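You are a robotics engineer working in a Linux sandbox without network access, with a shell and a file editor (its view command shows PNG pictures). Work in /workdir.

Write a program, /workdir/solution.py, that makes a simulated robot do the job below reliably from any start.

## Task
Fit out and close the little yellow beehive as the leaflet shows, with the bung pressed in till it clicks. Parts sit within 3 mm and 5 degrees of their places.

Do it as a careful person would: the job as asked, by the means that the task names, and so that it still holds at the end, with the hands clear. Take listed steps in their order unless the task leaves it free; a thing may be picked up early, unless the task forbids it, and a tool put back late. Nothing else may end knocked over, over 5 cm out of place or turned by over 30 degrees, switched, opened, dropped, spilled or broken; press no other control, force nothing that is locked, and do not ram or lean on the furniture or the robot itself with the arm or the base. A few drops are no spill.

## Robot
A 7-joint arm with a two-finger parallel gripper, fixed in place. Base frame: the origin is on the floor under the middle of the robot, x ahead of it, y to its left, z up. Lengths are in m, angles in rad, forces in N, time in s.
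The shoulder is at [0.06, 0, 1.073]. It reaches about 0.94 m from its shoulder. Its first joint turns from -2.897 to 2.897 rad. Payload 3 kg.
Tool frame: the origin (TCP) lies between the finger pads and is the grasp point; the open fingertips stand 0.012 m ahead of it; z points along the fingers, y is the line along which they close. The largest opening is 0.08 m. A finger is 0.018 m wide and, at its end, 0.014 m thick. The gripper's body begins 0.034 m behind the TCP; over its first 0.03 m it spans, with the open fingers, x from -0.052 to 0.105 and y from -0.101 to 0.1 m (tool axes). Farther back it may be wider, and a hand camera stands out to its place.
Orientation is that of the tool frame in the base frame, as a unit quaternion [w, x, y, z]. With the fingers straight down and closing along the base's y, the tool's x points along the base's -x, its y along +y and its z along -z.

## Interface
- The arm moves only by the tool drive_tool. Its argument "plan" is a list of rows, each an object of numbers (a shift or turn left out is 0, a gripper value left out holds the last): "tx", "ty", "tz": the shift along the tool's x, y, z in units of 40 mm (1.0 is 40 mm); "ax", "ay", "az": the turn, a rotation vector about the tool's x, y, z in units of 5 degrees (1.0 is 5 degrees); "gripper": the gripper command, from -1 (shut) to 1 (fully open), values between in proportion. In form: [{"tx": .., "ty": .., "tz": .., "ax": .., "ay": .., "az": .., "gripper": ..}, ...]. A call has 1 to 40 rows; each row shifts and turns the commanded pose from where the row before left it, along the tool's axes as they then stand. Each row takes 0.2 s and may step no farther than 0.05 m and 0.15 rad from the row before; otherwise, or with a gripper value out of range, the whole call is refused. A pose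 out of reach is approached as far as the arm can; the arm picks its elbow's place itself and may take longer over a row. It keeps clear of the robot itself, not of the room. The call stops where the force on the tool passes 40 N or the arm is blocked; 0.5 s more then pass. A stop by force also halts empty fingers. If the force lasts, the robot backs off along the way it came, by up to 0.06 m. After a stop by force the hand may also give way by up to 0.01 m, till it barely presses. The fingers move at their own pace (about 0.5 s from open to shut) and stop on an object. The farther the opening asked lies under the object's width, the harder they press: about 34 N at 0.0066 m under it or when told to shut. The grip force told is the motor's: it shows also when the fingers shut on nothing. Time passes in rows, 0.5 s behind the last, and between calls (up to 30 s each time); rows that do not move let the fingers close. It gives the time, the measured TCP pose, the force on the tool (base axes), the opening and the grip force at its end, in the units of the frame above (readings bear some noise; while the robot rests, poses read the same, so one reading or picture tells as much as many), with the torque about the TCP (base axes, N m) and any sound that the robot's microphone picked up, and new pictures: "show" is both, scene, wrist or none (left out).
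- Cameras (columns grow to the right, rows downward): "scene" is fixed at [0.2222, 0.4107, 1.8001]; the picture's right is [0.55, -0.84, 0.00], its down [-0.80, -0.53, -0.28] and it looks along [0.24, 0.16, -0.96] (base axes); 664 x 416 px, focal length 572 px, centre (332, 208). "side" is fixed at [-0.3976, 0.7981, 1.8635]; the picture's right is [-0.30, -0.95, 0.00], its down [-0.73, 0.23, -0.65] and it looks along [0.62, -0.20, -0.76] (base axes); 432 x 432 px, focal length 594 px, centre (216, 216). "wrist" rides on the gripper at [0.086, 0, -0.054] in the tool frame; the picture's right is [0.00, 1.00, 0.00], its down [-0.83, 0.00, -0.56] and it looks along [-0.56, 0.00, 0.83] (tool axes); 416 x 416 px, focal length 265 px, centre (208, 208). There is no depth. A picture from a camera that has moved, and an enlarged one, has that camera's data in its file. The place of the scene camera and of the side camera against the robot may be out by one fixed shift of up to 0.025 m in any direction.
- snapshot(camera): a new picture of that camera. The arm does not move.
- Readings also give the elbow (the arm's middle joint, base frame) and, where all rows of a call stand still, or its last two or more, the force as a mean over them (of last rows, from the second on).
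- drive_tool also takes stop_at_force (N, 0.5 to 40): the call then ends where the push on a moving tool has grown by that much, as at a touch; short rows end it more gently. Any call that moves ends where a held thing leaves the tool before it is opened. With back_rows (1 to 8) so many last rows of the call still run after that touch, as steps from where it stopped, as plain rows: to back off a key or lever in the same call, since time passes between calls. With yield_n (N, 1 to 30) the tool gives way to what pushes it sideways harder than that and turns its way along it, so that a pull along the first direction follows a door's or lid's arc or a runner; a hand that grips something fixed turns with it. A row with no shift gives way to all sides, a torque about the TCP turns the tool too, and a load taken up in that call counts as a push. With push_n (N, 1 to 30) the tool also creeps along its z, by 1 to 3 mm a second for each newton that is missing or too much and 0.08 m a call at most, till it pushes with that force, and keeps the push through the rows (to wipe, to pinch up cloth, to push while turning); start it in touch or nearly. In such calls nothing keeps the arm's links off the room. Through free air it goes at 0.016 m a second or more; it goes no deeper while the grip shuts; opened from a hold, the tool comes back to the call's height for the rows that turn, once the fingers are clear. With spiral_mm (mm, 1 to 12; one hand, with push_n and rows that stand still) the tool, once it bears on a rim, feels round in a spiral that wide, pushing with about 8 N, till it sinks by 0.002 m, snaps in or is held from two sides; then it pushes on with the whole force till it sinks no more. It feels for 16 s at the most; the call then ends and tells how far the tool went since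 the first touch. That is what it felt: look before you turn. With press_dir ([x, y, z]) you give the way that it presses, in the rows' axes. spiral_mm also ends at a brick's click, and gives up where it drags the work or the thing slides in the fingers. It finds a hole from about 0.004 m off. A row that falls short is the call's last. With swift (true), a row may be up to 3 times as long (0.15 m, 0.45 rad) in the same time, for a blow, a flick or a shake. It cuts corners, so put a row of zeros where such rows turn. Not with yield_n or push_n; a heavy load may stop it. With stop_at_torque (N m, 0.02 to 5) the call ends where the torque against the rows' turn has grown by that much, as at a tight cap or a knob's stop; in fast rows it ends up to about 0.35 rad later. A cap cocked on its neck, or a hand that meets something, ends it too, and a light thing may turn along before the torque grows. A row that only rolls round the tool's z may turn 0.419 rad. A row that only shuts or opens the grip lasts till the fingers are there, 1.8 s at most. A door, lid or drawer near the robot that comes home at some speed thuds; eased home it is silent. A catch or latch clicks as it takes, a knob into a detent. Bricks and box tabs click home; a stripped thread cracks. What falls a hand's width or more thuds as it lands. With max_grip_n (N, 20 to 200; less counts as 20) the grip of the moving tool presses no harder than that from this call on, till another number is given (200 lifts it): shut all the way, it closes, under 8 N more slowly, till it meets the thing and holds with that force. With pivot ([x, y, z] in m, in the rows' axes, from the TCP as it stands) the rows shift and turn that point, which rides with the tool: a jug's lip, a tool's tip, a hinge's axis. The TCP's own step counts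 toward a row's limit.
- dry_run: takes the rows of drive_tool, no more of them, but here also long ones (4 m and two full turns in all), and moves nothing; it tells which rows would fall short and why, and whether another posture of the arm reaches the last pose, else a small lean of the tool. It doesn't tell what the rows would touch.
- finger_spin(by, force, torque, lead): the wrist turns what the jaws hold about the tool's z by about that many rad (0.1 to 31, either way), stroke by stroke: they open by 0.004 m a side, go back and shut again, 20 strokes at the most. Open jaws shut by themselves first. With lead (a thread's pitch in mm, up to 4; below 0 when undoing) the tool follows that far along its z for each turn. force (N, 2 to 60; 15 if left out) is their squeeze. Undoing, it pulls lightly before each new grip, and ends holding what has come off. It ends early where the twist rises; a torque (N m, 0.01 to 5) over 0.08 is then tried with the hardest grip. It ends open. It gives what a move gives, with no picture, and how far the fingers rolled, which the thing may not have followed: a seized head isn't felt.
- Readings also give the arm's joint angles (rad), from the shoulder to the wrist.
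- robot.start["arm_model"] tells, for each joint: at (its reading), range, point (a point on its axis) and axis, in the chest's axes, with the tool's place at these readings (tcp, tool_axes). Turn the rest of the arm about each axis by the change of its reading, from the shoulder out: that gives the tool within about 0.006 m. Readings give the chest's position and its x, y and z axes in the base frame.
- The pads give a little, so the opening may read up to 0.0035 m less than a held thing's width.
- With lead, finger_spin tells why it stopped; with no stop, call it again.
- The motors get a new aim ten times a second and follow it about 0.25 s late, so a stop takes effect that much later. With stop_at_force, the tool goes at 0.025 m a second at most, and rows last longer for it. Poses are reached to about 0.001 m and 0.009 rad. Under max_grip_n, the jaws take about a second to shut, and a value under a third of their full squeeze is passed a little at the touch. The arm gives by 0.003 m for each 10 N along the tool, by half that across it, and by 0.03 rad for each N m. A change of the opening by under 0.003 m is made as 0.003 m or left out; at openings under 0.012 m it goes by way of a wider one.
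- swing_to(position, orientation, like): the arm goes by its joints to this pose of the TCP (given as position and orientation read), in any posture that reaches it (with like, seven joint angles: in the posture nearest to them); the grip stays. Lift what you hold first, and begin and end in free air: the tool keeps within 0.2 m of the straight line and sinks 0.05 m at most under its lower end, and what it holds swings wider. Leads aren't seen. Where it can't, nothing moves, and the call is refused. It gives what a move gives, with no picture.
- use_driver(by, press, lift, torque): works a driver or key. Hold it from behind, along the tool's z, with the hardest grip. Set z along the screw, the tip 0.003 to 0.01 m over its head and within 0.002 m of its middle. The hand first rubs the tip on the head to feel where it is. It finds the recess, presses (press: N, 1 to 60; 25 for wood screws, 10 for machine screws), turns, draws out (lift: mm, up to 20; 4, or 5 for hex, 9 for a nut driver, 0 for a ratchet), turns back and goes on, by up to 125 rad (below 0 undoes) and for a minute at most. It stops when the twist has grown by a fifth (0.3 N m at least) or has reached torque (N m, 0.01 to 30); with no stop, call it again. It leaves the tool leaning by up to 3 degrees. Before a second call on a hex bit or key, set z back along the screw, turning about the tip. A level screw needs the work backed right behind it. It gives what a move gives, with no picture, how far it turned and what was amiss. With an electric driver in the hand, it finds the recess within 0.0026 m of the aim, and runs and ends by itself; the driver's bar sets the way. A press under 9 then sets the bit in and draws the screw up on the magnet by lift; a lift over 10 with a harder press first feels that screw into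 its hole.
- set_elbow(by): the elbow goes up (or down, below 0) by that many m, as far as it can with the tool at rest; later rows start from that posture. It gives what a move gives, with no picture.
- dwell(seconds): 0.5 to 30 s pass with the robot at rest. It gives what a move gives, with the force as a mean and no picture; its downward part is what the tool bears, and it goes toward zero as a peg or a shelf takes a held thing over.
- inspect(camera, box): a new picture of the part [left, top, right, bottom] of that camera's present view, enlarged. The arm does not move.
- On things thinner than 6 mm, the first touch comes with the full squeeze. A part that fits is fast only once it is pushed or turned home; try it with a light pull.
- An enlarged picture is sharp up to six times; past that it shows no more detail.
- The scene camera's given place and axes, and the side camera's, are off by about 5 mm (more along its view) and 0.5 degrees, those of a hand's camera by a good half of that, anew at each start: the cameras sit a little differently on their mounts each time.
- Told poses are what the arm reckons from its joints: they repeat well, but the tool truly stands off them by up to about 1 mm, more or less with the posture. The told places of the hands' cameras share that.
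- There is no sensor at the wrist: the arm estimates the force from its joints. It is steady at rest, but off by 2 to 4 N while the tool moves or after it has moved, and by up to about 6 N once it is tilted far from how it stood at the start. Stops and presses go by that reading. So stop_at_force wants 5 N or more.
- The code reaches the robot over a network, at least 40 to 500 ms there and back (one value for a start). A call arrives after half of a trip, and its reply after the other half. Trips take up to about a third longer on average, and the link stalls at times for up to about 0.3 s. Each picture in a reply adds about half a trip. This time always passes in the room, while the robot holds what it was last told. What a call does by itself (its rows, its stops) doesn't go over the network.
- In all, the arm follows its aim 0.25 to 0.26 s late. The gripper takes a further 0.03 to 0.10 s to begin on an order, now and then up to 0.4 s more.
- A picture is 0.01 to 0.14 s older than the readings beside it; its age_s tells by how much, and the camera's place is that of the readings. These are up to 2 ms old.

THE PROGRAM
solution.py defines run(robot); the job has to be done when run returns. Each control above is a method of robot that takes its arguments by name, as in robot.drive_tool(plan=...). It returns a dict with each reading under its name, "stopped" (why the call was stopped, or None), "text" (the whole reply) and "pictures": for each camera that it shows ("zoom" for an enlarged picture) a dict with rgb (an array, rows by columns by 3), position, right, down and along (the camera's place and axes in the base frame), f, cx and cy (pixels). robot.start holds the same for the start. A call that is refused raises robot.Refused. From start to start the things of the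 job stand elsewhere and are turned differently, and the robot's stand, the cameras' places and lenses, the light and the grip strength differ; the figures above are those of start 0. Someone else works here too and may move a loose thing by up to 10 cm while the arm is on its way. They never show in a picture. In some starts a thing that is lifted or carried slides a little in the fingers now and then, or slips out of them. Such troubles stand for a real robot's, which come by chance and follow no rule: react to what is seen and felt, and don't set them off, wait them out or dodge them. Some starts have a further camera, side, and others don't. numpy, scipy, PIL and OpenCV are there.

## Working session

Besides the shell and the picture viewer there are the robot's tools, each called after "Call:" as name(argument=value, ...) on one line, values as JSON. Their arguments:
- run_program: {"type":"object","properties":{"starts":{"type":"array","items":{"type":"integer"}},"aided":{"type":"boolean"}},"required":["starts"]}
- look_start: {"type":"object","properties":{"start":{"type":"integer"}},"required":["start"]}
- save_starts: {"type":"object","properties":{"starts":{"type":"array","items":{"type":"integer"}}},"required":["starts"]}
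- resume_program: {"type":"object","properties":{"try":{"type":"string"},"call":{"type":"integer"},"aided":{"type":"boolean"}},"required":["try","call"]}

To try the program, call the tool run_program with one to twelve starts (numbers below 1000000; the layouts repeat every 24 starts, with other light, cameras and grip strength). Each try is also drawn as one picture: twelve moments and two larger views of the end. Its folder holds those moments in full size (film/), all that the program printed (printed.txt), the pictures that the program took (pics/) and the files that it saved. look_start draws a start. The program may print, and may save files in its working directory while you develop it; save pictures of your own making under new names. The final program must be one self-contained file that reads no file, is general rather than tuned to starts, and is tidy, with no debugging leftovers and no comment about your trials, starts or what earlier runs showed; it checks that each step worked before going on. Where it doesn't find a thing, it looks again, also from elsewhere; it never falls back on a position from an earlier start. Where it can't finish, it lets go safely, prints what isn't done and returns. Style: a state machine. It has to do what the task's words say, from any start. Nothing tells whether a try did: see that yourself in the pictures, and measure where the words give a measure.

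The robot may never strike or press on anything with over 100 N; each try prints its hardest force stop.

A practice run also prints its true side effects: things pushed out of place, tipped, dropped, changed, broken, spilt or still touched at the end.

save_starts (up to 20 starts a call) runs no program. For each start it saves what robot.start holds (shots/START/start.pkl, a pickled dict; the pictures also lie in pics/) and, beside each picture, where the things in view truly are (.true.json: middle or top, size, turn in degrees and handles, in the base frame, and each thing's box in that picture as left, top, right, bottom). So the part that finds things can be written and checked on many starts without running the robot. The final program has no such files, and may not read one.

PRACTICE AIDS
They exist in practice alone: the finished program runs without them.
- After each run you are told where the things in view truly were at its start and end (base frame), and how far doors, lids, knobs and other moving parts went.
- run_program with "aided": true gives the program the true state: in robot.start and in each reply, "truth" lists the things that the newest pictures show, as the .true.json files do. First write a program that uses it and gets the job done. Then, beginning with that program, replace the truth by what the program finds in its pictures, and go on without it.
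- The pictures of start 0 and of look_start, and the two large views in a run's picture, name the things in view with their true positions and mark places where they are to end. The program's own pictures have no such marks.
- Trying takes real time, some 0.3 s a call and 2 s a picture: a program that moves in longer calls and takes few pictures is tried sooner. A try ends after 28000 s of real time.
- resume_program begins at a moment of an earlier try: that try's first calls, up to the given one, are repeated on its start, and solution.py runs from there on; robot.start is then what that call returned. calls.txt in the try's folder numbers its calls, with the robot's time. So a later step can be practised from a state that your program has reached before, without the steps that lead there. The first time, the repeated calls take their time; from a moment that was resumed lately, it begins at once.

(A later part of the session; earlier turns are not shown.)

Call:
run_program(starts=[211,212,213,214,215,216,217,218,219,220,221,205])

```text
start 211: the program ran to its end; ended at 1004 s after 528 calls; force stops 0; side effects: none; picture: runs/071_start211/film.png
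truly, at the start (base frame, m): comb frame middle [0.56, 0.283, 0.797], turned -44.0 degrees; comb frame middle [0.594, 0.25, 0.797], turned -44.0 degrees; comb frame middle [0.628, 0.218, 0.797], turned -44.0 degrees; comb frame middle [0.662, 0.185, 0.797], turned -44.0 degrees; queen excluder middle [0.46, 0.149, 0.789], turned -43.0 degrees; bee feeder middle [0.533, 0.097, 0.784], turned -23.0 degrees; entrance block middle [0.785, 0.324, 0.751], turned -8.0 degrees; crown board middle [0.279, 0.583, 0.75], turned -45.0 degrees; hive roof middle [0.116, 0.504, 0.768], turned -51.0 degrees; feed hole bung middle [0.641, 0.03, 0.749], turned -46.0 degrees; excluder holder middle [0.461, 0.147, 0.751], turned -43.0 degrees; frame holder middle [0.611, 0.234, 0.79], turned -44.0 degrees
truly, at the end (base frame, m): comb frame middle [0.363, 0.407, 0.797], turned -45.0 degrees; comb frame middle [0.388, 0.383, 0.797], turned -45.0 degrees; comb frame middle [0.412, 0.358, 0.797], turned -45.0 degrees; comb frame middle [0.437, 0.335, 0.797], turned -45.0 degrees; queen excluder middle [0.454, 0.318, 0.794], turned -45.0 degrees; bee feeder middle [0.472, 0.299, 0.794], turned -45.0 degrees; entrance block middle [0.348, 0.32, 0.761], turned 135.0 degrees; crown board middle [0.421, 0.349, 0.85], turned -45.0 degrees; hive roof middle [0.421, 0.35, 0.858], turned -45.0 degrees; feed hole bung middle [0.421, 0.349, 0.849], turned -45.0 degrees; mating hive body middle [0.408, 0.337, 0.79], turned -45.0 degrees; excluder holder middle [0.461, 0.147, 0.751], turned -43.0 degrees; frame holder middle [0.611, 0.234, 0.79], turned -44.0 degrees; beehive leaflet middle [0.585, 0.532, 0.873], turned -43.0 degrees

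start 212: the program ran to its end; ended at 901 s after 479 calls; force stops 0; side effects: none; picture: runs/071_start212/film.png
truly, at the start (base frame, m): comb frame middle [0.581, 0.407, 0.797], turned -41.0 degrees; comb frame middle [0.616, 0.376, 0.797], turned -41.0 degrees; comb frame middle [0.652, 0.345, 0.797], turned -41.0 degrees; comb frame middle [0.687, 0.314, 0.797], turned -41.0 degrees; queen excluder middle [0.467, 0.281, 0.789], turned -36.0 degrees; bee feeder middle [0.597, 0.217, 0.784], turned -43.0 degrees; entrance block middle [0.704, 0.235, 0.751], turned -171.0 degrees; crown board middle [0.264, 0.725, 0.75], turned -47.0 degrees; hive roof middle [0.164, 0.591, 0.768], turned -46.0 degrees; feed hole bung middle [0.382, 0.323, 0.749], turned -28.0 degrees; excluder holder middle [0.469, 0.279, 0.751], turned -36.0 degrees; frame holder middle [0.634, 0.36, 0.79], turned -41.0 degrees; mating hive body middle [0.408, 0.479, 0.79], turned -45.0 degrees
truly, at the end (base frame, m): comb frame middle [0.364, 0.549, 0.797], turned -45.0 degrees; comb frame middle [0.388, 0.525, 0.797], turned -45.0 degrees; comb frame middle [0.412, 0.501, 0.797], turned -45.0 degrees; comb frame middle [0.436, 0.477, 0.797], turned -45.0 degrees; queen excluder middle [0.453, 0.46, 0.794], turned -45.0 degrees; bee feeder middle [0.472, 0.441, 0.794], turned -45.0 degrees; entrance block middle [0.348, 0.461, 0.761], turned 135.0 degrees; crown board middle [0.421, 0.492, 0.85], turned -45.0 degrees; hive roof middle [0.421, 0.493, 0.858], turned -45.0 degrees; feed hole bung middle [0.421, 0.492, 0.849], turned -28.0 degrees; mating hive body middle [0.408, 0.479, 0.79], turned -45.0 degrees; excluder holder middle [0.469, 0.279, 0.751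], turned -36.0 degrees; beehive leaflet middle [0.568, 0.684, 0.873], turned -44.0 degrees; frame holder middle [0.635, 0.36, 0.79], turned -41.0 degrees

start 213: the program ran to its end; ended at 1240 s after 577 calls; force stops 0; side effects: none; picture: runs/071_start213/film.png
truly, at the start (base frame, m): comb frame middle [0.606, 0.454, 0.797], turned -41.0 degrees; comb frame middle [0.641, 0.424, 0.797], turned -41.0 degrees; comb frame middle [0.677, 0.393, 0.797], turned -41.0 degrees; comb frame middle [0.713, 0.363, 0.797], turned -41.0 degrees; queen excluder middle [0.503, 0.322, 0.789], turned -52.0 degrees; bee feeder middle [0.571, 0.258, 0.784], turned 158.0 degrees; entrance block middle [0.593, 0.162, 0.751], turned -131.0 degrees; crown board middle [0.315, 0.76, 0.75], turned -45.0 degrees; hive roof middle [0.191, 0.657, 0.768], turned -41.0 degrees; feed hole bung middle [0.686, 0.194, 0.749], turned -34.0 degrees; excluder holder middle [0.505, 0.321, 0.751], turned -52.0 degrees; mating hive body middle [0.443, 0.514, 0.79], turned -45.0 degrees; frame holder middle [0.659, 0.409, 0.79], turned -41.0 degrees
truly, at the end (base frame, m): comb frame middle [0.399, 0.583, 0.797], turned -45.0 degrees; comb frame middle [0.424, 0.56, 0.797], turned -45.0 degrees; comb frame middle [0.448, 0.535, 0.797], turned -45.0 degrees; comb frame middle [0.472, 0.512, 0.797], turned -45.0 degrees; queen excluder middle [0.489, 0.494, 0.794], turned -45.0 degrees; bee feeder middle [0.509, 0.475, 0.794], turned 135.0 degrees; entrance block middle [0.384, 0.496, 0.761], turned -45.0 degrees; crown board middle [0.457, 0.527, 0.85], turned -45.0 degrees; hive roof middle [0.456, 0.528, 0.858], turned -45.0 degrees; feed hole bung middle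 [0.457, 0.527, 0.849], turned -34.0 degrees; mating hive body middle [0.443, 0.514, 0.79], turned -45.0 degrees; excluder holder middle [0.505, 0.321, 0.751], turned -52.0 degrees; beehive leaflet middle [0.625, 0.695, 0.873], turned -45.0 degrees; frame holder middle [0.659, 0.409, 0.79], turned -40.0 degrees

start 214: the program ran to its end; ended at 1272 s after 562 calls; force stops 0; side effects: none; picture: runs/071_start214/film.png
truly, at the start (base frame, m): comb frame middle [0.558, 0.453, 0.797], turned -45.0 degrees; comb frame middle [0.592, 0.42, 0.797], turned -45.0 degrees; comb frame middle [0.625, 0.386, 0.797], turned -45.0 degrees; comb frame middle [0.658, 0.353, 0.797], turned -45.0 degrees; queen excluder middle [0.425, 0.335, 0.789], turned -51.0 degrees; bee feeder middle [0.475, 0.265, 0.784], turned -68.0 degrees; entrance block middle [0.568, 0.236, 0.751], turned 105.0 degrees; crown board middle [0.215, 0.782, 0.75], turned -49.0 degrees; hive roof middle [0.114, 0.663, 0.768], turned -44.0 degrees; feed hole bung middle [0.766, 0.432, 0.749], turned 35.0 degrees; mating hive body middle [0.373, 0.514, 0.79], turned -45.0 degrees; excluder holder middle [0.427, 0.333, 0.751], turned -51.0 degrees
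truly, at the end (base frame, m): comb frame middle [0.328, 0.584, 0.797], turned -45.0 degrees; comb frame middle [0.353, 0.56, 0.797], turned -45.0 degrees; comb frame middle [0.376, 0.535, 0.797], turned -45.0 degrees; comb frame middle [0.401, 0.512, 0.797], turned -45.0 degrees; queen excluder middle [0.417, 0.494, 0.794], turned -45.0 degrees; bee feeder middle [0.437, 0.475, 0.794], turned -45.0 degrees; entrance block middle [0.312, 0.497, 0.761], turned 135.0 degrees; crown board middle [0.386, 0.528, 0.85], turned -45.0 degrees; hive roof middle [0.386, 0.527, 0.858], turned -45.0 degrees; feed hole bung middle [0.386, 0.528, 0.849], turned 37.0 degrees; mating hive body middle [0.373, 0.514, 0.79], turned -45.0 degrees; excluder holder middle [0.427, 0.333, 0.751], turned -51.0 degrees; beehive leaflet middle [0.554, 0.695, 0.873], turned -45.0 degrees; frame holder middle [0.608, 0.404, 0.79], turned -45.0 degrees

start 215: the program ran to its end; ended at 960 s after 521 calls; force stops 0; side effects: none; picture: runs/071_start215/film.png
truly, at the start (base frame, m): comb frame middle [0.597, 0.391, 0.797], turned -50.0 degrees; comb frame middle [0.627, 0.355, 0.797], turned -50.0 degrees; comb frame middle [0.658, 0.32, 0.797], turned -50.0 degrees; comb frame middle [0.688, 0.284, 0.797], turned -50.0 degrees; queen excluder middle [0.463, 0.274, 0.789], turned -34.0 degrees; bee feeder middle [0.551, 0.21, 0.784], turned -18.0 degrees; entrance block middle [0.588, 0.127, 0.751], turned 175.0 degrees; crown board middle [0.279, 0.725, 0.75], turned -45.0 degrees; hive roof middle [0.112, 0.651, 0.768], turned 143.0 degrees; feed hole bung middle [0.653, 0.159, 0.749], turned -46.0 degrees; excluder holder middle [0.465, 0.273, 0.751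], turned -34.0 degrees; frame holder middle [0.643, 0.338, 0.79], turned -50.0 degrees
truly, at the end (base frame, m): comb frame middle [0.363, 0.55, 0.797], turned -45.0 degrees; comb frame middle [0.387, 0.526, 0.797], turned -45.0 degrees; comb frame middle [0.412, 0.502, 0.797], turned -45.0 degrees; comb frame middle [0.435, 0.477, 0.797], turned -45.0 degrees; queen excluder middle [0.453, 0.461, 0.794], turned -45.0 degrees; bee feeder middle [0.471, 0.442, 0.794], turned -45.0 degrees; entrance block middle [0.347, 0.462, 0.761], turned 135.0 degrees; crown board middle [0.42, 0.495, 0.85], turned -45.0 degrees; hive roof middle [0.421, 0.494, 0.858], turned 135.0 degrees; feed hole bung middle [0.42, 0.495, 0.849], turned -46.0 degrees; beehive leaflet middle [0.59, 0.66, 0.873], turned -45.0 degrees; mating hive body middle [0.407, 0.48, 0.79], turned -45.0 degrees; frame holder middle [0.644, 0.336, 0.79], turned -50.0 degrees; excluder holder middle [0.464, 0.273, 0.751], turned -34.0 degrees

start 216: the program ran to its end; ended at 956 s after 479 calls; force stops 0; side effects: none; picture: runs/071_start216/film.png
truly, at the start (base frame, m): comb frame middle [0.63, 0.496, 0.797], turned -40.0 degrees; comb frame middle [0.666, 0.465, 0.797], turned -40.0 degrees; comb frame middle [0.702, 0.435, 0.797], turned -40.0 degrees; comb frame middle [0.738, 0.404, 0.797], turned -40.0 degrees; queen excluder middle [0.501, 0.398, 0.789], turned -42.0 degrees; bee feeder middle [0.539, 0.309, 0.784], turned -51.0 degrees; entrance block middle [0.663, 0.28, 0.751], turned 172.0 degrees; crown board middle [0.305, 0.816, 0.75], turned -43.0 degrees; hive roof middle [0.169, 0.736, 0.768], turned -44.0 degrees; feed hole bung middle [0.586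, 0.236, 0.749], turned -123.0 degrees
truly, at the end (base frame, m): comb frame middle [0.399, 0.655, 0.797], turned -45.0 degrees; comb frame middle [0.423, 0.631, 0.797], turned -45.0 degrees; comb frame middle [0.447, 0.606, 0.797], turned -45.0 degrees; comb frame middle [0.472, 0.582, 0.797], turned -45.0 degrees; queen excluder middle [0.488, 0.565, 0.794], turned -45.0 degrees; bee feeder middle [0.507, 0.547, 0.794], turned -45.0 degrees; entrance block middle [0.383, 0.568, 0.761], turned 135.0 degrees; crown board middle [0.456, 0.599, 0.85], turned -45.0 degrees; hive roof middle [0.456, 0.598, 0.858], turned -45.0 degrees; feed hole bung middle [0.456, 0.599, 0.849], turned -123.0 degrees; mating hive body middle [0.443, 0.585, 0.79], turned -45.0 degrees; excluder holder middle [0.503, 0.396, 0.751], turned -42.0 degrees; beehive leaflet middle [0.625, 0.766, 0.873], turned -45.0 degrees; frame holder middle [0.685, 0.45, 0.79], turned -40.0 degrees

start 217: the program ran to its end; ended at 971 s after 539 calls; force stops 0; side effects: none; picture: runs/071_start217/film.png
truly, at the start (base frame, m): comb frame middle [0.344, 0.506, 0.797], turned 136.0 degrees; comb frame middle [0.31, 0.539, 0.797], turned 136.0 degrees; comb frame middle [0.276, 0.571, 0.797], turned 136.0 degrees; comb frame middle [0.242, 0.604, 0.797], turned 136.0 degrees; queen excluder middle [0.463, 0.627, 0.789], turned 132.0 degrees; bee feeder middle [0.389, 0.668, 0.784], turned 127.0 degrees; entrance block middle [0.106, 0.577, 0.751], turned 10.0 degrees; crown board middle [0.64, 0.195, 0.75], turned 135.0 degrees; hive roof middle [0.792, 0.261, 0.768], turned 131.0 degrees; feed hole bung middle [0.271, 0.721, 0.749], turned 46.0 degrees; beehive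 leaflet middle [0.33, 0.259, 0.873], turned 135.0 degrees; mating hive body middle [0.511, 0.441, 0.79], turned 135.0 degrees; frame holder middle [0.293, 0.555, 0.79], turned 136.0 degrees
truly, at the end (base frame, m): comb frame middle [0.555, 0.37, 0.797], turned 135.0 degrees; comb frame middle [0.532, 0.395, 0.797], turned 135.0 degrees; comb frame middle [0.507, 0.42, 0.797], turned 135.0 degrees; comb frame middle [0.483, 0.444, 0.797], turned 135.0 degrees; queen excluder middle [0.466, 0.46, 0.794], turned 135.0 degrees; bee feeder middle [0.447, 0.48, 0.794], turned 135.0 degrees; entrance block middle [0.571, 0.458, 0.761], turned -45.0 degrees; crown board middle [0.499, 0.427, 0.85], turned 135.0 degrees; hive roof middle [0.499, 0.427, 0.858], turned 135.0 degrees; feed hole bung middle [0.499, 0.427, 0.849], turned 46.0 degrees; mating hive body middle [0.511, 0.44, 0.79], turned 135.0 degrees; excluder holder middle [0.462, 0.628, 0.751], turned 132.0 degrees; beehive leaflet middle [0.33, 0.259, 0.873], turned 135.0 degrees; frame holder middle [0.293, 0.555, 0.79], turned 136.0 degrees

start 218: the program ran to its end; ended at 851 s after 497 calls; force stops 0; side effects: none; picture: runs/071_start218/film.png
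truly, at the start (base frame, m): comb frame middle [0.656, 0.487, 0.797], turned -47.0 degrees; comb frame middle [0.688, 0.453, 0.797], turned -47.0 degrees; comb frame middle [0.72, 0.419, 0.797], turned -47.0 degrees; comb frame middle [0.752, 0.384, 0.797], turned -47.0 degrees; queen excluder middle [0.545, 0.382, 0.789], turned -50.0 degrees; bee feeder middle [0.596, 0.326, 0.784], turned -46.0 degrees; entrance block middle [0.597, 0.224, 0.751], turned 74.0 degrees; crown board middle [0.338, 0.772, 0.75], turned -49.0 degrees; hive roof middle [0.207, 0.678, 0.768], turned -47.0 degrees; feed hole bung middle [0.649, 0.289, 0.749], turned 29.0 degrees; mating hive body middle [0.479, 0.549, 0.79], turned -45.0 degrees
truly, at the end (base frame, m): comb frame middle [0.435, 0.619, 0.797], turned -45.0 degrees; comb frame middle [0.458, 0.595, 0.797], turned -45.0 degrees; comb frame middle [0.482, 0.57, 0.797], turned -45.0 degrees; comb frame middle [0.506, 0.546, 0.797], turned -46.0 degrees; queen excluder middle [0.522, 0.529, 0.794], turned -45.0 degrees; bee feeder middle [0.542, 0.51, 0.794], turned -45.0 degrees; entrance block middle [0.418, 0.532, 0.761], turned 135.0 degrees; crown board middle [0.491, 0.563, 0.85], turned -45.0 degrees; hive roof middle [0.492, 0.562, 0.858], turned -46.0 degrees; feed hole bung middle [0.491, 0.563, 0.849], turned 28.0 degrees; mating hive body middle [0.478, 0.549, 0.79], turned -45.0 degrees; excluder holder middle [0.546, 0.38, 0.751], turned -50.0 degrees; beehive leaflet middle [0.66, 0.731, 0.873], turned -45.0 degrees; frame holder middle [0.704, 0.436, 0.79], turned -47.0 degrees

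start 219: the program ran to its end; ended at 777 s after 398 calls; force stops 0; side effects: none; picture: runs/071_start219/film.png
truly, at the start (base frame, m): comb frame middle [0.557, 0.442, 0.797], turned -49.0 degrees; comb frame middle [0.587, 0.407, 0.797], turned -49.0 degrees; comb frame middle [0.618, 0.371, 0.797], turned -49.0 degrees; comb frame middle [0.649, 0.336, 0.797], turned -49.0 degrees; queen excluder middle [0.427, 0.332, 0.789], turned -54.0 degrees; bee feeder middle [0.545, 0.228, 0.784], turned -51.0 degrees; entrance block middle [0.556, 0.157, 0.751], turned 52.0 degrees; crown board middle [0.282, 0.803, 0.75], turned -34.0 degrees; hive roof middle [0.144, 0.637, 0.768], turned -42.0 degrees; feed hole bung middle [0.791, 0.367, 0.749], turned 115.0 degrees; mating hive body middle [0.373, 0.514, 0.79], turned -45.0 degrees
truly, at the end (base frame, m): comb frame middle [0.328, 0.584, 0.797], turned -45.0 degrees; comb frame middle [0.352, 0.56, 0.797], turned -45.0 degrees; comb frame middle [0.377, 0.536, 0.797], turned -45.0 degrees; comb frame middle [0.4, 0.511, 0.797], turned -45.0 degrees; queen excluder middle [0.417, 0.494, 0.794], turned -45.0 degrees; bee feeder middle [0.436, 0.475, 0.794], turned -45.0 degrees; entrance block middle [0.312, 0.497, 0.761], turned 135.0 degrees; crown board middle [0.385, 0.527, 0.85], turned -44.0 degrees; hive roof middle [0.144, 0.637, 0.768], turned -42.0 degrees; feed hole bung middle [0.834, 0.448, 0.749], turned 117.0 degrees; frame holder middle [0.603, 0.389, 0.79], turned -49.0 degrees; beehive leaflet middle [0.616, 0.637, 0.873], turned -45.0 degrees
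Not done: bung, crown board, roof

start 220: the program ran to its end; ended at 931 s after 499 calls; force stops 0; side effects: none; picture: runs/071_start220/film.png
truly, at the start (base frame, m): comb frame middle [0.284, 0.565, 0.797], turned 138.0 degrees; comb frame middle [0.249, 0.597, 0.797], turned 138.0 degrees; comb frame middle [0.214, 0.628, 0.797], turned 138.0 degrees; comb frame middle [0.179, 0.66, 0.797], turned 138.0 degrees; queen excluder middle [0.364, 0.73, 0.789], turned 161.0 degrees; bee feeder middle [0.275, 0.828, 0.784], turned -92.0 degrees; entrance block middle [0.499, 0.622, 0.751], turned 148.0 degrees; crown board middle [0.603, 0.25, 0.75], turned 139.0 degrees; hive roof middle [0.727, 0.356, 0.768], turned 130.0 degrees; feed hole bung middle [0.174, 0.771, 0.749], turned -93.0 degrees; beehive leaflet middle [0.259, 0.33, 0.873], turned 135.0 degrees
truly, at the end (base frame, m): comb frame middle [0.484, 0.441, 0.797], turned 135.0 degrees; comb frame middle [0.46, 0.466, 0.797], turned 135.0 degrees; comb frame middle [0.437, 0.49, 0.797], turned 135.0 degrees; comb frame middle [0.412, 0.514, 0.797], turned 135.0 degrees; queen excluder middle [0.395, 0.53, 0.794], turned 135.0 degrees; bee feeder middle [0.377, 0.55, 0.794], turned -45.0 degrees; entrance block middle [0.501, 0.529, 0.761], turned -45.0 degrees; crown board middle [0.429, 0.499, 0.85], turned 136.0 degrees; hive roof middle [0.429, 0.499, 0.858], turned 136.0 degrees; feed hole bung middle [0.429, 0.499, 0.849], turned -93.0 degrees; mating hive body middle [0.441, 0.511, 0.79], turned 135.0 degrees; excluder holder middle [0.36, 0.731, 0.751], turned 162.0 degrees; frame holder middle [0.232, 0.613, 0.79], turned 138.0 degrees; beehive leaflet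 middle [0.259, 0.33, 0.873], turned 135.0 degrees

start 221: the program ran to its end; ended at 1125 s after 621 calls; force stops 0; side effects: none; picture: runs/071_start221/film.png
truly, at the start (base frame, m): comb frame middle [0.808, -0.084, 0.797], turned -90.0 degrees; comb frame middle [0.808, -0.131, 0.797], turned -90.0 degrees; comb frame middle [0.809, -0.178, 0.797], turned -90.0 degrees; comb frame middle [0.809, -0.225, 0.797], turned -90.0 degrees; queen excluder middle [0.643, -0.061, 0.789], turned -90.0 degrees; bee feeder middle [0.61, -0.147, 0.784], turned -115.0 degrees; entrance block middle [0.894, -0.304, 0.751], turned -88.0 degrees; crown board middle [0.808, 0.359, 0.75], turned -94.0 degrees; hive roof middle [0.628, 0.361, 0.768], turned -90.0 degrees; feed hole bung middle [0.617, -0.242, 0.749], turned -44.0 degrees; excluder holder middle [0.643, -0.063, 0.751], turned -90.0 degrees
truly, at the end (base frame, m): comb frame middle [0.745, 0.181, 0.797], turned -90.0 degrees; comb frame middle [0.746, 0.147, 0.797], turned -90.0 degrees; comb frame middle [0.745, 0.112, 0.797], turned -90.0 degrees; comb frame middle [0.745, 0.079, 0.797], turned -90.0 degrees; queen excluder middle [0.744, 0.055, 0.794], turned -90.0 degrees; bee feeder middle [0.745, 0.028, 0.794], turned -90.0 degrees; entrance block middle [0.672, 0.13, 0.761], turned -90.0 degrees; crown board middle [0.745, 0.1, 0.85], turned -90.0 degrees; hive roof middle [0.745, 0.1, 0.858], turned -90.0 degrees; feed hole bung middle [0.745, 0.1, 0.849], turned -44.0 degrees; mating hive body middle [0.727, 0.1, 0.79], turned -90.0 degrees; excluder holder middle [0.643, -0.063, 0.751], turned -90.0 degrees; beehive leaflet middle [0.988, 0.142, 0.873], turned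 -90.0 degrees; frame holder middle [0.808, -0.154, 0.79], turned -89.0 degrees

start 205: the program ran to its end; ended at 993 s after 495 calls; force stops 0; side effects: none; picture: runs/071_start205/film.png
truly, at the start (base frame, m): comb frame middle [0.56, 0.504, 0.797], turned -50.0 degrees; comb frame middle [0.59, 0.468, 0.797], turned -50.0 degrees; comb frame middle [0.62, 0.432, 0.797], turned -50.0 degrees; comb frame middle [0.65, 0.396, 0.797], turned -50.0 degrees; queen excluder middle [0.453, 0.395, 0.789], turned -51.0 degrees; bee feeder middle [0.53, 0.31, 0.784], turned -54.0 degrees; entrance block middle [0.596, 0.247, 0.751], turned 61.0 degrees; crown board middle [0.232, 0.827, 0.75], turned -45.0 degrees; hive roof middle [0.082, 0.744, 0.768], turned 138.0 degrees; feed hole bung middle [0.706, 0.349, 0.749], turned -173.0 degrees; excluder holder middle [0.454, 0.393, 0.751], turned -51.0 degrees; mating hive body middle [0.373, 0.585, 0.79], turned -45.0 degrees
truly, at the end (base frame, m): comb frame middle [0.328, 0.654, 0.797], turned -45.0 degrees; comb frame middle [0.353, 0.631, 0.797], turned -45.0 degrees; comb frame middle [0.377, 0.606, 0.797], turned -45.0 degrees; comb frame middle [0.401, 0.581, 0.797], turned -45.0 degrees; queen excluder middle [0.418, 0.564, 0.794], turned -45.0 degrees; bee feeder middle [0.437, 0.547, 0.794], turned -45.0 degrees; entrance block middle [0.313, 0.568, 0.761], turned -45.0 degrees; crown board middle [0.386, 0.598, 0.85], turned -45.0 degrees; hive roof middle [0.386, 0.598, 0.858], turned 135.0 degrees; feed hole bung middle [0.386, 0.598, 0.849], turned -174.0 degrees; mating hive body middle [0.373, 0.585, 0.79], turned -45.0 degrees; excluder holder middle [0.456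, 0.391, 0.751], turned -51.0 degrees; beehive leaflet middle [0.554, 0.766, 0.873], turned -45.0 degrees; frame holder middle [0.605, 0.45, 0.79], turned -50.0 degrees
```

View /workdir/runs/071_start219/film.png

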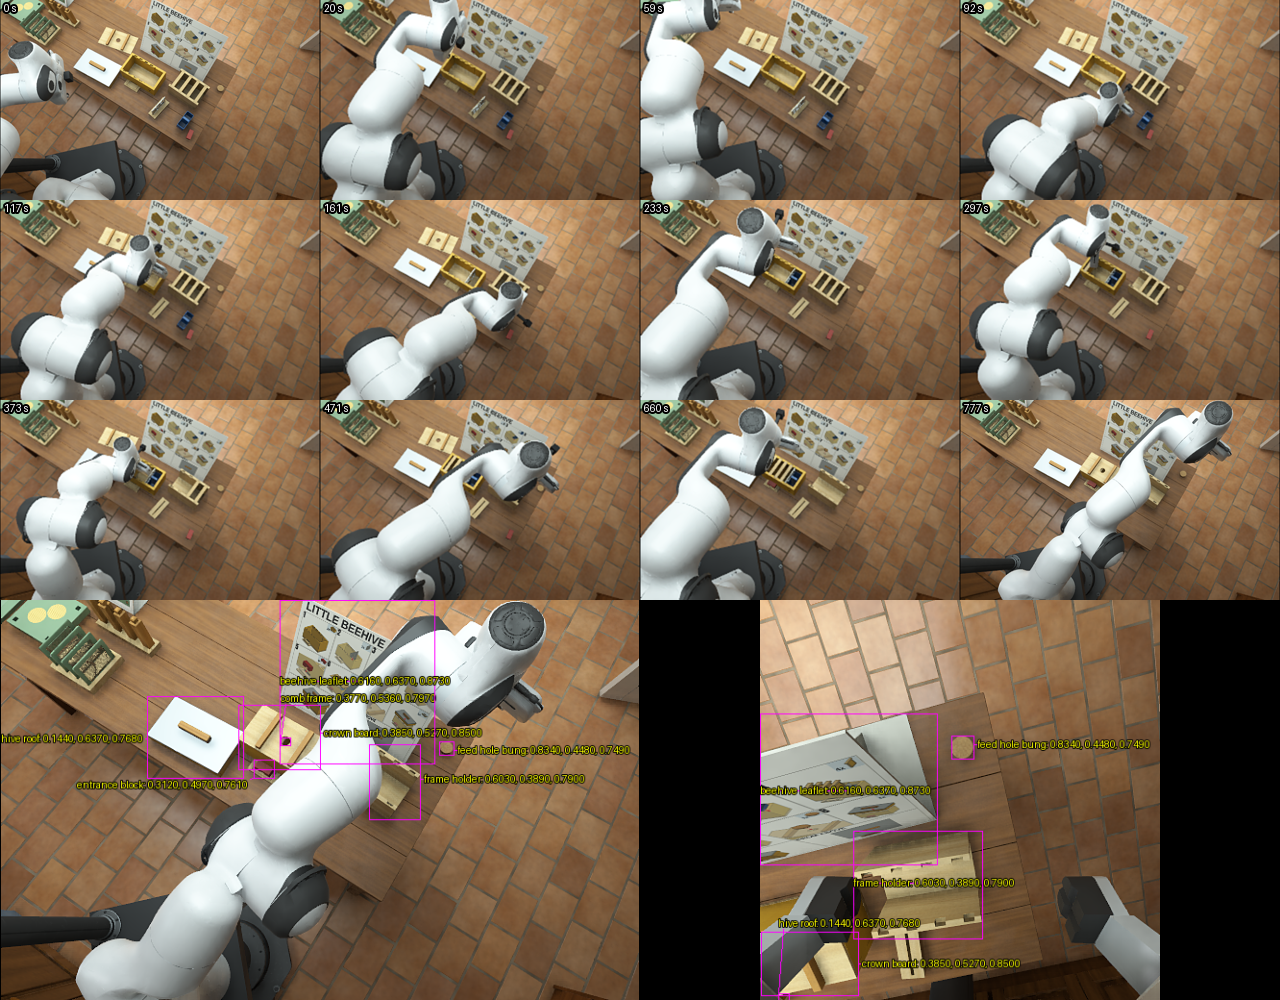

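```bash
cd /workdir && cp solution.py dev/final_v4.py && cp -r src src_bak12 && tail -25 runs/071_start219/calls.txt | cut -c1-200; ls runs/071_start219/pics | tail -8; cat runs/071_start219/printed.txt; ls src; wc -l src/*
```

```text
374 718.3 s drive_tool
375 725.3 s drive_tool
376 725.6 s inspect
377 727.5 s drive_tool
378 728.9 s drive_tool
379 736.2 s drive_tool
380 736.5 s snapshot
381 742.9 s drive_tool
382 743.1 s snapshot
383 745.5 s drive_tool
384 747.2 s drive_tool
385 747.4 s snapshot
386 748.8 s drive_tool
387 749.0 s inspect
388 755.1 s drive_tool
389 755.4 s inspect
390 759.8 s drive_tool
391 761.4 s drive_tool
392 761.6 s snapshot
393 763.0 s drive_tool
394 764.0 s drive_tool
395 770.2 s drive_tool
396 770.5 s snapshot
397 776.5 s drive_tool
398 776.8 s snapshot
436_zoom.json
436_zoom.png
439_wrist.json
439_wrist.png
443_wrist.json
443_wrist.png
445_wrist.json
445_wrist.png
Not done: bung, crown board, roof
00_header.py
10_geometry.py
20_shapes.py
30_vision.py
35_lost.py
40_arm.py
50_bench.py
60_steps.py
70_machine.py
    22 src/00_header.py
   163 src/10_geometry.py
   152 src/20_shapes.py
   345 src/30_vision.py
   264 src/35_lost.py
   280 src/40_arm.py
   266 src/50_bench.py
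   375 src/60_steps.py
   597 src/70_machine.py
  2464 total
```

```bash
cd /workdir && cat src/40_arm.py
```

```text
# ----------------------------------------------------------------------------
# The arm: what it can reach, how it moves and how it takes pictures
# ----------------------------------------------------------------------------

HAND = boxes_mm((-30, 30, -102, 102, -130, -34), (-52, -30, -21, 21, -85, -40), (30, 80, -7, 7, -112, -66),
                (75, 112, -14, 14, -85, -45), (-60, 60, -60, 60, -290, -130))
FINGER_TIP, WIDE_OPEN = 12 * MM, 80 * MM
ROW_KEYS = ("tx", "ty", "tz", "ax", "ay", "az")
ROW_UNITS = np.array([40 * MM] * 3 + [5 * DEG] * 3)
TOUCH = 6.5     # N: a push that counts as contact


@lru_cache
def fingers(opening):
    half = opening / 2 / MM
    return boxes_mm(*[span for s in (-1, 1) for span in ((-9, 9, s * half, s * (half + 14), -10, 12),
                                                         (-11, 11, s * half, s * (half + 27), -34, -10))])


def hand_pose(position, heading, tilt):
    """Fingers down, the camera on the side `heading`, the fingertips swung that way by `tilt`."""
    return upright(position, heading) @ turn(x=np.pi) @ turn(y=tilt)


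def backed(tool, by):
    """The tool's pose drawn upward between the planes of its finger pads."""
    return shift(*-by * plumb(tool)[:3, 2]) @ tool


def divided(A, B, length, angle):
    """Even steps from A to B, of at most that length and angle."""
    way = offset(B, A)
    count = int(max(np.linalg.norm(way[:3]) / length, np.linalg.norm(way[3:]) / angle)) + 1
    return [between(A, B, k / count) for k in range(1, count + 1)]


def eased(count):
    """Shares of a way for so many rows, slow at both ends."""
    return 0.5 - 0.5 * np.cos(np.pi * np.arange(1, count + 1) / count)


class Reach:
    """The arm's geometry with the elbow held high."""

    def __init__(self, start):
        model = start["arm_model"]
        points = np.array(model["point"])
        self.shoulder = start["chest position"] + points[1] @ start["chest axes"]
        self.upper_arm, self.forearm = (np.linalg.norm(points[a] - points[b]) for a, b in ((3, 1), (4, 3)))
        self.wrist_back = (model["tcp"] - points[5]) @ model["axis"][6]
        self.wrist_side = np.linalg.norm(np.cross(model["tcp"] - points[5], model["axis"][6]))
        self.ranges = np.array(model["range"])
        self.links = list(zip(points, np.array(model["axis"]), model["at"]))
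        self.chest = pose(np.transpose(start["chest axes"]), start["chest position"])
        self.flange = pose(np.transpose(model["tool_axes"]), model["tcp"])

    def tool_at(self, joints):
        T = self.chest
        for (point, axis, zero), angle in zip(self.links, joints):
            T = T @ shift(*point) @ turn(*axis * (angle - zero)) @ shift(*-point)
        return T @ self.flange

    def posture(self, T):
        """Wrist, elbow and the last joint's angle for a pose of the tool."""
        flange, elbow = apply(T, (0, 0, -self.wrist_back)), self.shoulder
        usual = unit(np.cross(np.cross((0, 0, 1), flange - elbow), T[:3, 2]) @ T[:3, :2])
        for _ in range(3):
            inward = (elbow - flange) @ T[:3, :2]
            inward = unit(inward * np.sign(inward @ usual) + 0.04 * usual)
            wrist = flange + self.wrist_side * T[:3, :2] @ inward
            span = np.linalg.norm(wrist - self.shoulder)
            along = (wrist - self.shoulder) / span
            out = (span ** 2 + self.upper_arm ** 2 - self.forearm ** 2) / (2 * span)
            up = np.sqrt(max(self.upper_arm ** 2 - out ** 2, 0)) * unit([0, 0, 1] - along[2] * along)
            elbow = self.shoulder + out * along + up
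        middle = self.ranges[6].mean()
        return wrist, elbow, middle + wrap(-np.arctan2(inward[1], inward[0]) - middle)

    def room(self, T, obstacles):
        """How far the obstacles are from points 0.05 m deep in the forearm, and from one 0.07 m deep in the elbow.

        A hand that leans to one side may roll the whole arm over, so the forearm is then given less.
        """
        wrist, elbow, _ = self.posture(T)
        bulge = 0.085 * unit(np.cross(T[:3, 2], elbow - wrist))
        line = np.linspace(wrist, elbow + [0, 0, 0.06], 13)
        sideways = abs((turn(z=-self.bearing(T[:3, 3])) @ T)[1, 2])
        forearm = obstacles.distance(np.vstack([line, line[:5] + bulge])) - 0.1 * max(sideways - 0.1, 0)
        return forearm, obstacles.distance(elbow[None])

    def spare(self, T):
        """How much farther the arm could stretch and fold (m), its last joint turn and its wrist straighten (rad)."""
        wrist, elbow, spin = self.posture(T)
        out = unit((T[:3, 3] - self.shoulder) * [1, 1, 0])
        stretch = self.upper_arm + self.forearm - 6 * MM - np.linalg.norm(wrist - self.shoulder)
        bend = np.arctan2((wrist - elbow) @ out, (elbow - wrist)[2]) - np.arctan2(T[:3, 2] @ out, -T[2, 2])
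        turn_left = min(spin - self.ranges[6, 0], self.ranges[6, 1] - spin)
        return stretch, (wrist - self.shoulder) @ out - 0.21, turn_left, bend

    def bearing(self, point):
        return np.arctan2(*(point - self.shoulder)[1::-1])

    def drawn_in(self, T, margin=5 * MM):
        """The pose, shifted level toward the robot, or away from it, as far as the arm needs to get there."""
        inward = unit((self.shoulder - T[:3, 3]) * [1, 1, 0])
        for _ in range(3):
            stretch, fold = self.spare(T)[:2]
            T = shift(*inward * (max(margin - stretch, 0) - max(margin - fold, 0))) @ T
        return T

    def crossing(self, A, B, step=0.025):
        """Poses from A to B, turning the way round that the last joint allows."""
        normal = np.cross(A[:3, 2], B[:3, 2])
        swing = normal * np.arctan2(np.linalg.norm(normal), A[:3, 2] @ B[:3, 2]) / max(np.linalg.norm(normal), 1e-9)
        untwisted = pose(turn(*swing)[:3, :3] @ A[:3, :3], B[:3, 3])
        short, ways = yaw_of(inverse(untwisted) @ B), []
        for twist in (short, short - 2 * np.pi * np.sign(short)):
            count = np.linalg.norm((B - A)[:3, 3]) / step + (abs(twist) + np.linalg.norm(swing)) / 0.09
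            ways.append([self.drawn_in(between(A, untwisted, share) @ turn(z=share * twist), 0)
                         for share in eased(int(count) + 2)])
        return max(ways, key=lambda way: min(0.02, *(self.spare(T)[2] for T in way)))


class Slipped(Exception):
    """The held part has left the fingers."""


class Blocked(Exception):
    """A move through what should be free air has met something."""


class Arm:
    """The robot with its last readings. `aim` is the commanded pose, `tool` the measured one."""

    def __init__(self, robot):
        self.robot = robot
        self.reach = Reach(robot.start)
        self.load = None        # the width of what the fingers hold
        self.heard = ""
        self.note(robot.start)
        self.aim = self.tool
        self.lens = View(robot.start["pictures"]["wrist"])
        self.lens_place = inverse(self.tool) @ self.lens.told
        self.mount = np.eye(4)  # how the hand camera truly sits against its told place

    def note(self, reply):
        w, x, y, z = reply["orientation"]
        self.tool = pose(Rotation.from_quat([x, y, z, w]).as_matrix(), reply["position"])
        self.width, self.elbow = reply["width"], np.array(reply["elbow"])
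        self.force, self.joints = np.array(reply["force"]), np.array(reply["joint angles"])
        self.heard += str(reply.get("heard", ""))
        if self.load and (self.width < 0.5 * self.load or "left the tool" in str(reply.get("stopped"))):
            self.load = None
            self.aim = self.tool
            raise Slipped

    def drive(self, poses, **options):
        """Run through the poses, one row each; False if the move was cut short."""
        poses = [T for A, B in zip([self.aim] + poses, poses) for T in divided(A, B, 0.048, 0.145)]
        for begin in range(0, len(poses), 40):
            chunk = poses[begin:begin + 40]
            rows = [dict(zip(ROW_KEYS, map(float, offset(B, A) / ROW_UNITS)))
                    for A, B in zip([self.aim] + chunk, chunk)]
            reply = self.robot.drive_tool(plan=rows, **options)
            self.note(reply)
            if "out of reach" in reply["text"] and np.abs(offset(chunk[-1], self.tool) / MM_DEG).max() > 3:
                self.aim = self.tool
                return False
            if reply["stopped"] or options and "leant on" in reply["text"]:
                nearest = min(chunk, key=lambda T: np.linalg.norm(offset(T, self.tool) / ROW_UNITS))
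                self.aim = pose(nearest[:3, :3], self.tool[:3, 3])
                return False
            self.aim = chunk[-1]
        return True

    def fly(self, poses):
        if not self.drive(poses):
            raise Blocked

    def move(self, target, step=0.02):
        way = offset(target, self.aim)
        count = int(np.linalg.norm(way[:3]) / step + np.linalg.norm(way[3:]) / 0.08) + 1
        if np.abs(way).max() > 1e-4:
            self.fly([between(self.aim, target, share) for share in eased(count)])

    def rise(self, by, step=0.02):
        if by > 0:
            self.move(self.reach.drawn_in(raised(self.aim, by), 0), step)

    def cross(self, target):
        self.unwind()
        self.fly(self.reach.crossing(self.aim, target))
        self.lift_elbow()

    def lift_elbow(self):
        if self.elbow[2] < self.reach.posture(self.tool)[1][2] - 0.012:
            self.note(self.robot.set_elbow(by=0.3))

    def level_elbow(self):
        """Bring the elbow's axis exactly level, which unwinds the shoulder and leaves the most room under the arm."""
        tool_at, here = self.reach.tool_at, self.reach.tool_at(self.joints)
        guess = np.r_[self.joints[0] + self.joints[2], self.joints[1] * np.cos(self.joints[2]), 0, self.joints[3:]]
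        like = least_squares(lambda joints: np.r_[10 * offset(tool_at(joints), here), joints[2]], guess).x
        position, (x, y, z, w) = self.aim[:3, 3].tolist(), Rotation.from_matrix(self.aim[:3, :3]).as_quat().tolist()
        with suppress(self.robot.Refused):
            self.note(self.robot.swing_to(position=position, orientation=[w, x, y, z], like=like.tolist()))

    def cramped(self):
        """Whether the wrist has turned over, or a joint stands at its end."""
        return abs(self.joints[4]) > 100 * DEG or np.abs(self.joints[:, None] - self.reach.ranges).min() < 0.04

    def unwind(self, anyhow=False):
        """If the arm is wound up, go up and bring it back: first the shoulder, then the wrist joint by joint."""
        reach, twisted = self.reach, abs(self.joints[2]) > 75 * DEG
        if anyhow or self.cramped() or twisted and not self.load:
            above = raised(self.aim, max(reach.shoulder[2] - self.aim[2, 3], 0))
            if self.drive([reach.drawn_in(T) for T in divided(self.aim, above, 0.012, 1)]) and twisted:
                self.lift_elbow()
                self.level_elbow()
                dbg('LEVELLED!', self.joints)
        if anyhow or self.cramped():
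            shoulder = self.joints[1] - 2.5 * max(reach.shoulder[2] - self.aim[2, 3], 0)
            for goal in ({1: shoulder}, {5: 0.6}, {4: 0, 5: 0.8, 6: reach.ranges[6].mean()}):
                joints = np.array([goal.get(k, angle) for k, angle in enumerate(self.joints)])
                way = [reach.tool_at(self.joints + share * (joints - self.joints)) for share in eased(36)]
                self.drive([raised(T, max(way[0][2, 3] - T[2, 3], 0)) for T in way])
            dbg('UNWOUND!', self.joints, self.tool[:3, 3], self.tool[:3, 2])
            self.lift_elbow()

    def feel(self, target, step=2 * MM, force=TOUCH):
        """Go in short rows until something is touched; False if something was."""
        return self.drive(divided(self.aim, target, step, 0.03), stop_at_force=force)

    def settle(self, target):
        """Come down onto the target in small steps, each taking out half of the arm's lag; False at a touch."""
        heights = np.array([6, 4.5, 3, 1.5, 0, 0, 0, 0, 0]) * MM
        above = backed(target, heights[0])
        if not self.feel(above, 3 * MM) and np.linalg.norm((above - self.tool)[:3, 3]) > 2.5 * MM:
            return False
        for height, lower in zip(heights, heights[1:]):
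            miss = (backed(target, height) - self.tool)[:3, 3]
            if height == 0 and np.linalg.norm(miss * [1, 1, 0.5]) < 0.35 * MM:
                break
            if not self.feel(backed(shift(*0.5 * miss) @ self.aim, lower - height), 4 * MM):
                return False
        return True

    def open(self, opening):
        self.load = None
        self.note(self.robot.drive_tool(plan=[{"gripper": float(2 * opening / WIDE_OPEN - 1)}]))

    def shut(self):
        self.note(self.robot.drive_tool(plan=[{"gripper": -1.0}, {}]))

    def scene(self):
        return View(self.robot.snapshot(camera="scene")["pictures"]["scene"])

    def camera_at(self, tool):
        return tool @ self.lens_place @ self.mount

    def look(self, points=None):
        """A view through the hand camera, enlarged to these points if any are given."""
        cover = [(self.tool, fingers(self.width + 2 * MM) + [[-1.5 * MM], [1.5 * MM]] * np.array([1, 0, 1]))]
        if points is not None:
            self.lens.camera = self.camera_at(self.tool)
            pixels = np.clip(self.lens.project(points), 0, self.lens.size)
            side = np.clip(np.ptp(pixels, axis=0).max(), self.lens.size[0] / 5, self.lens.size[0])
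            corner = np.clip((pixels.min(0) + pixels.max(0) - side) / 2, 0, self.lens.size - side)
            if side < 0.95 * self.lens.size[0]:
                reply = self.robot.inspect(camera="wrist", box=[float(v) for v in (*corner, *corner + side)])
                return View(reply["pictures"]["zoom"], self.mount, cover)
        return View(self.robot.snapshot(camera="wrist")["pictures"]["wrist"], self.mount, cover)

    def view_pose(self, point, heading, tilt, away):
        """The tool's pose that has the point this far away, in the picture's middle above the fingers."""
        T = hand_pose((0, 0, 0), heading, tilt)
        ahead = apply(self.camera_at(T), away * unit(np.array([0, -0.2, 1])))
        return self.reach.drawn_in(shift(*point - ahead) @ T)
```

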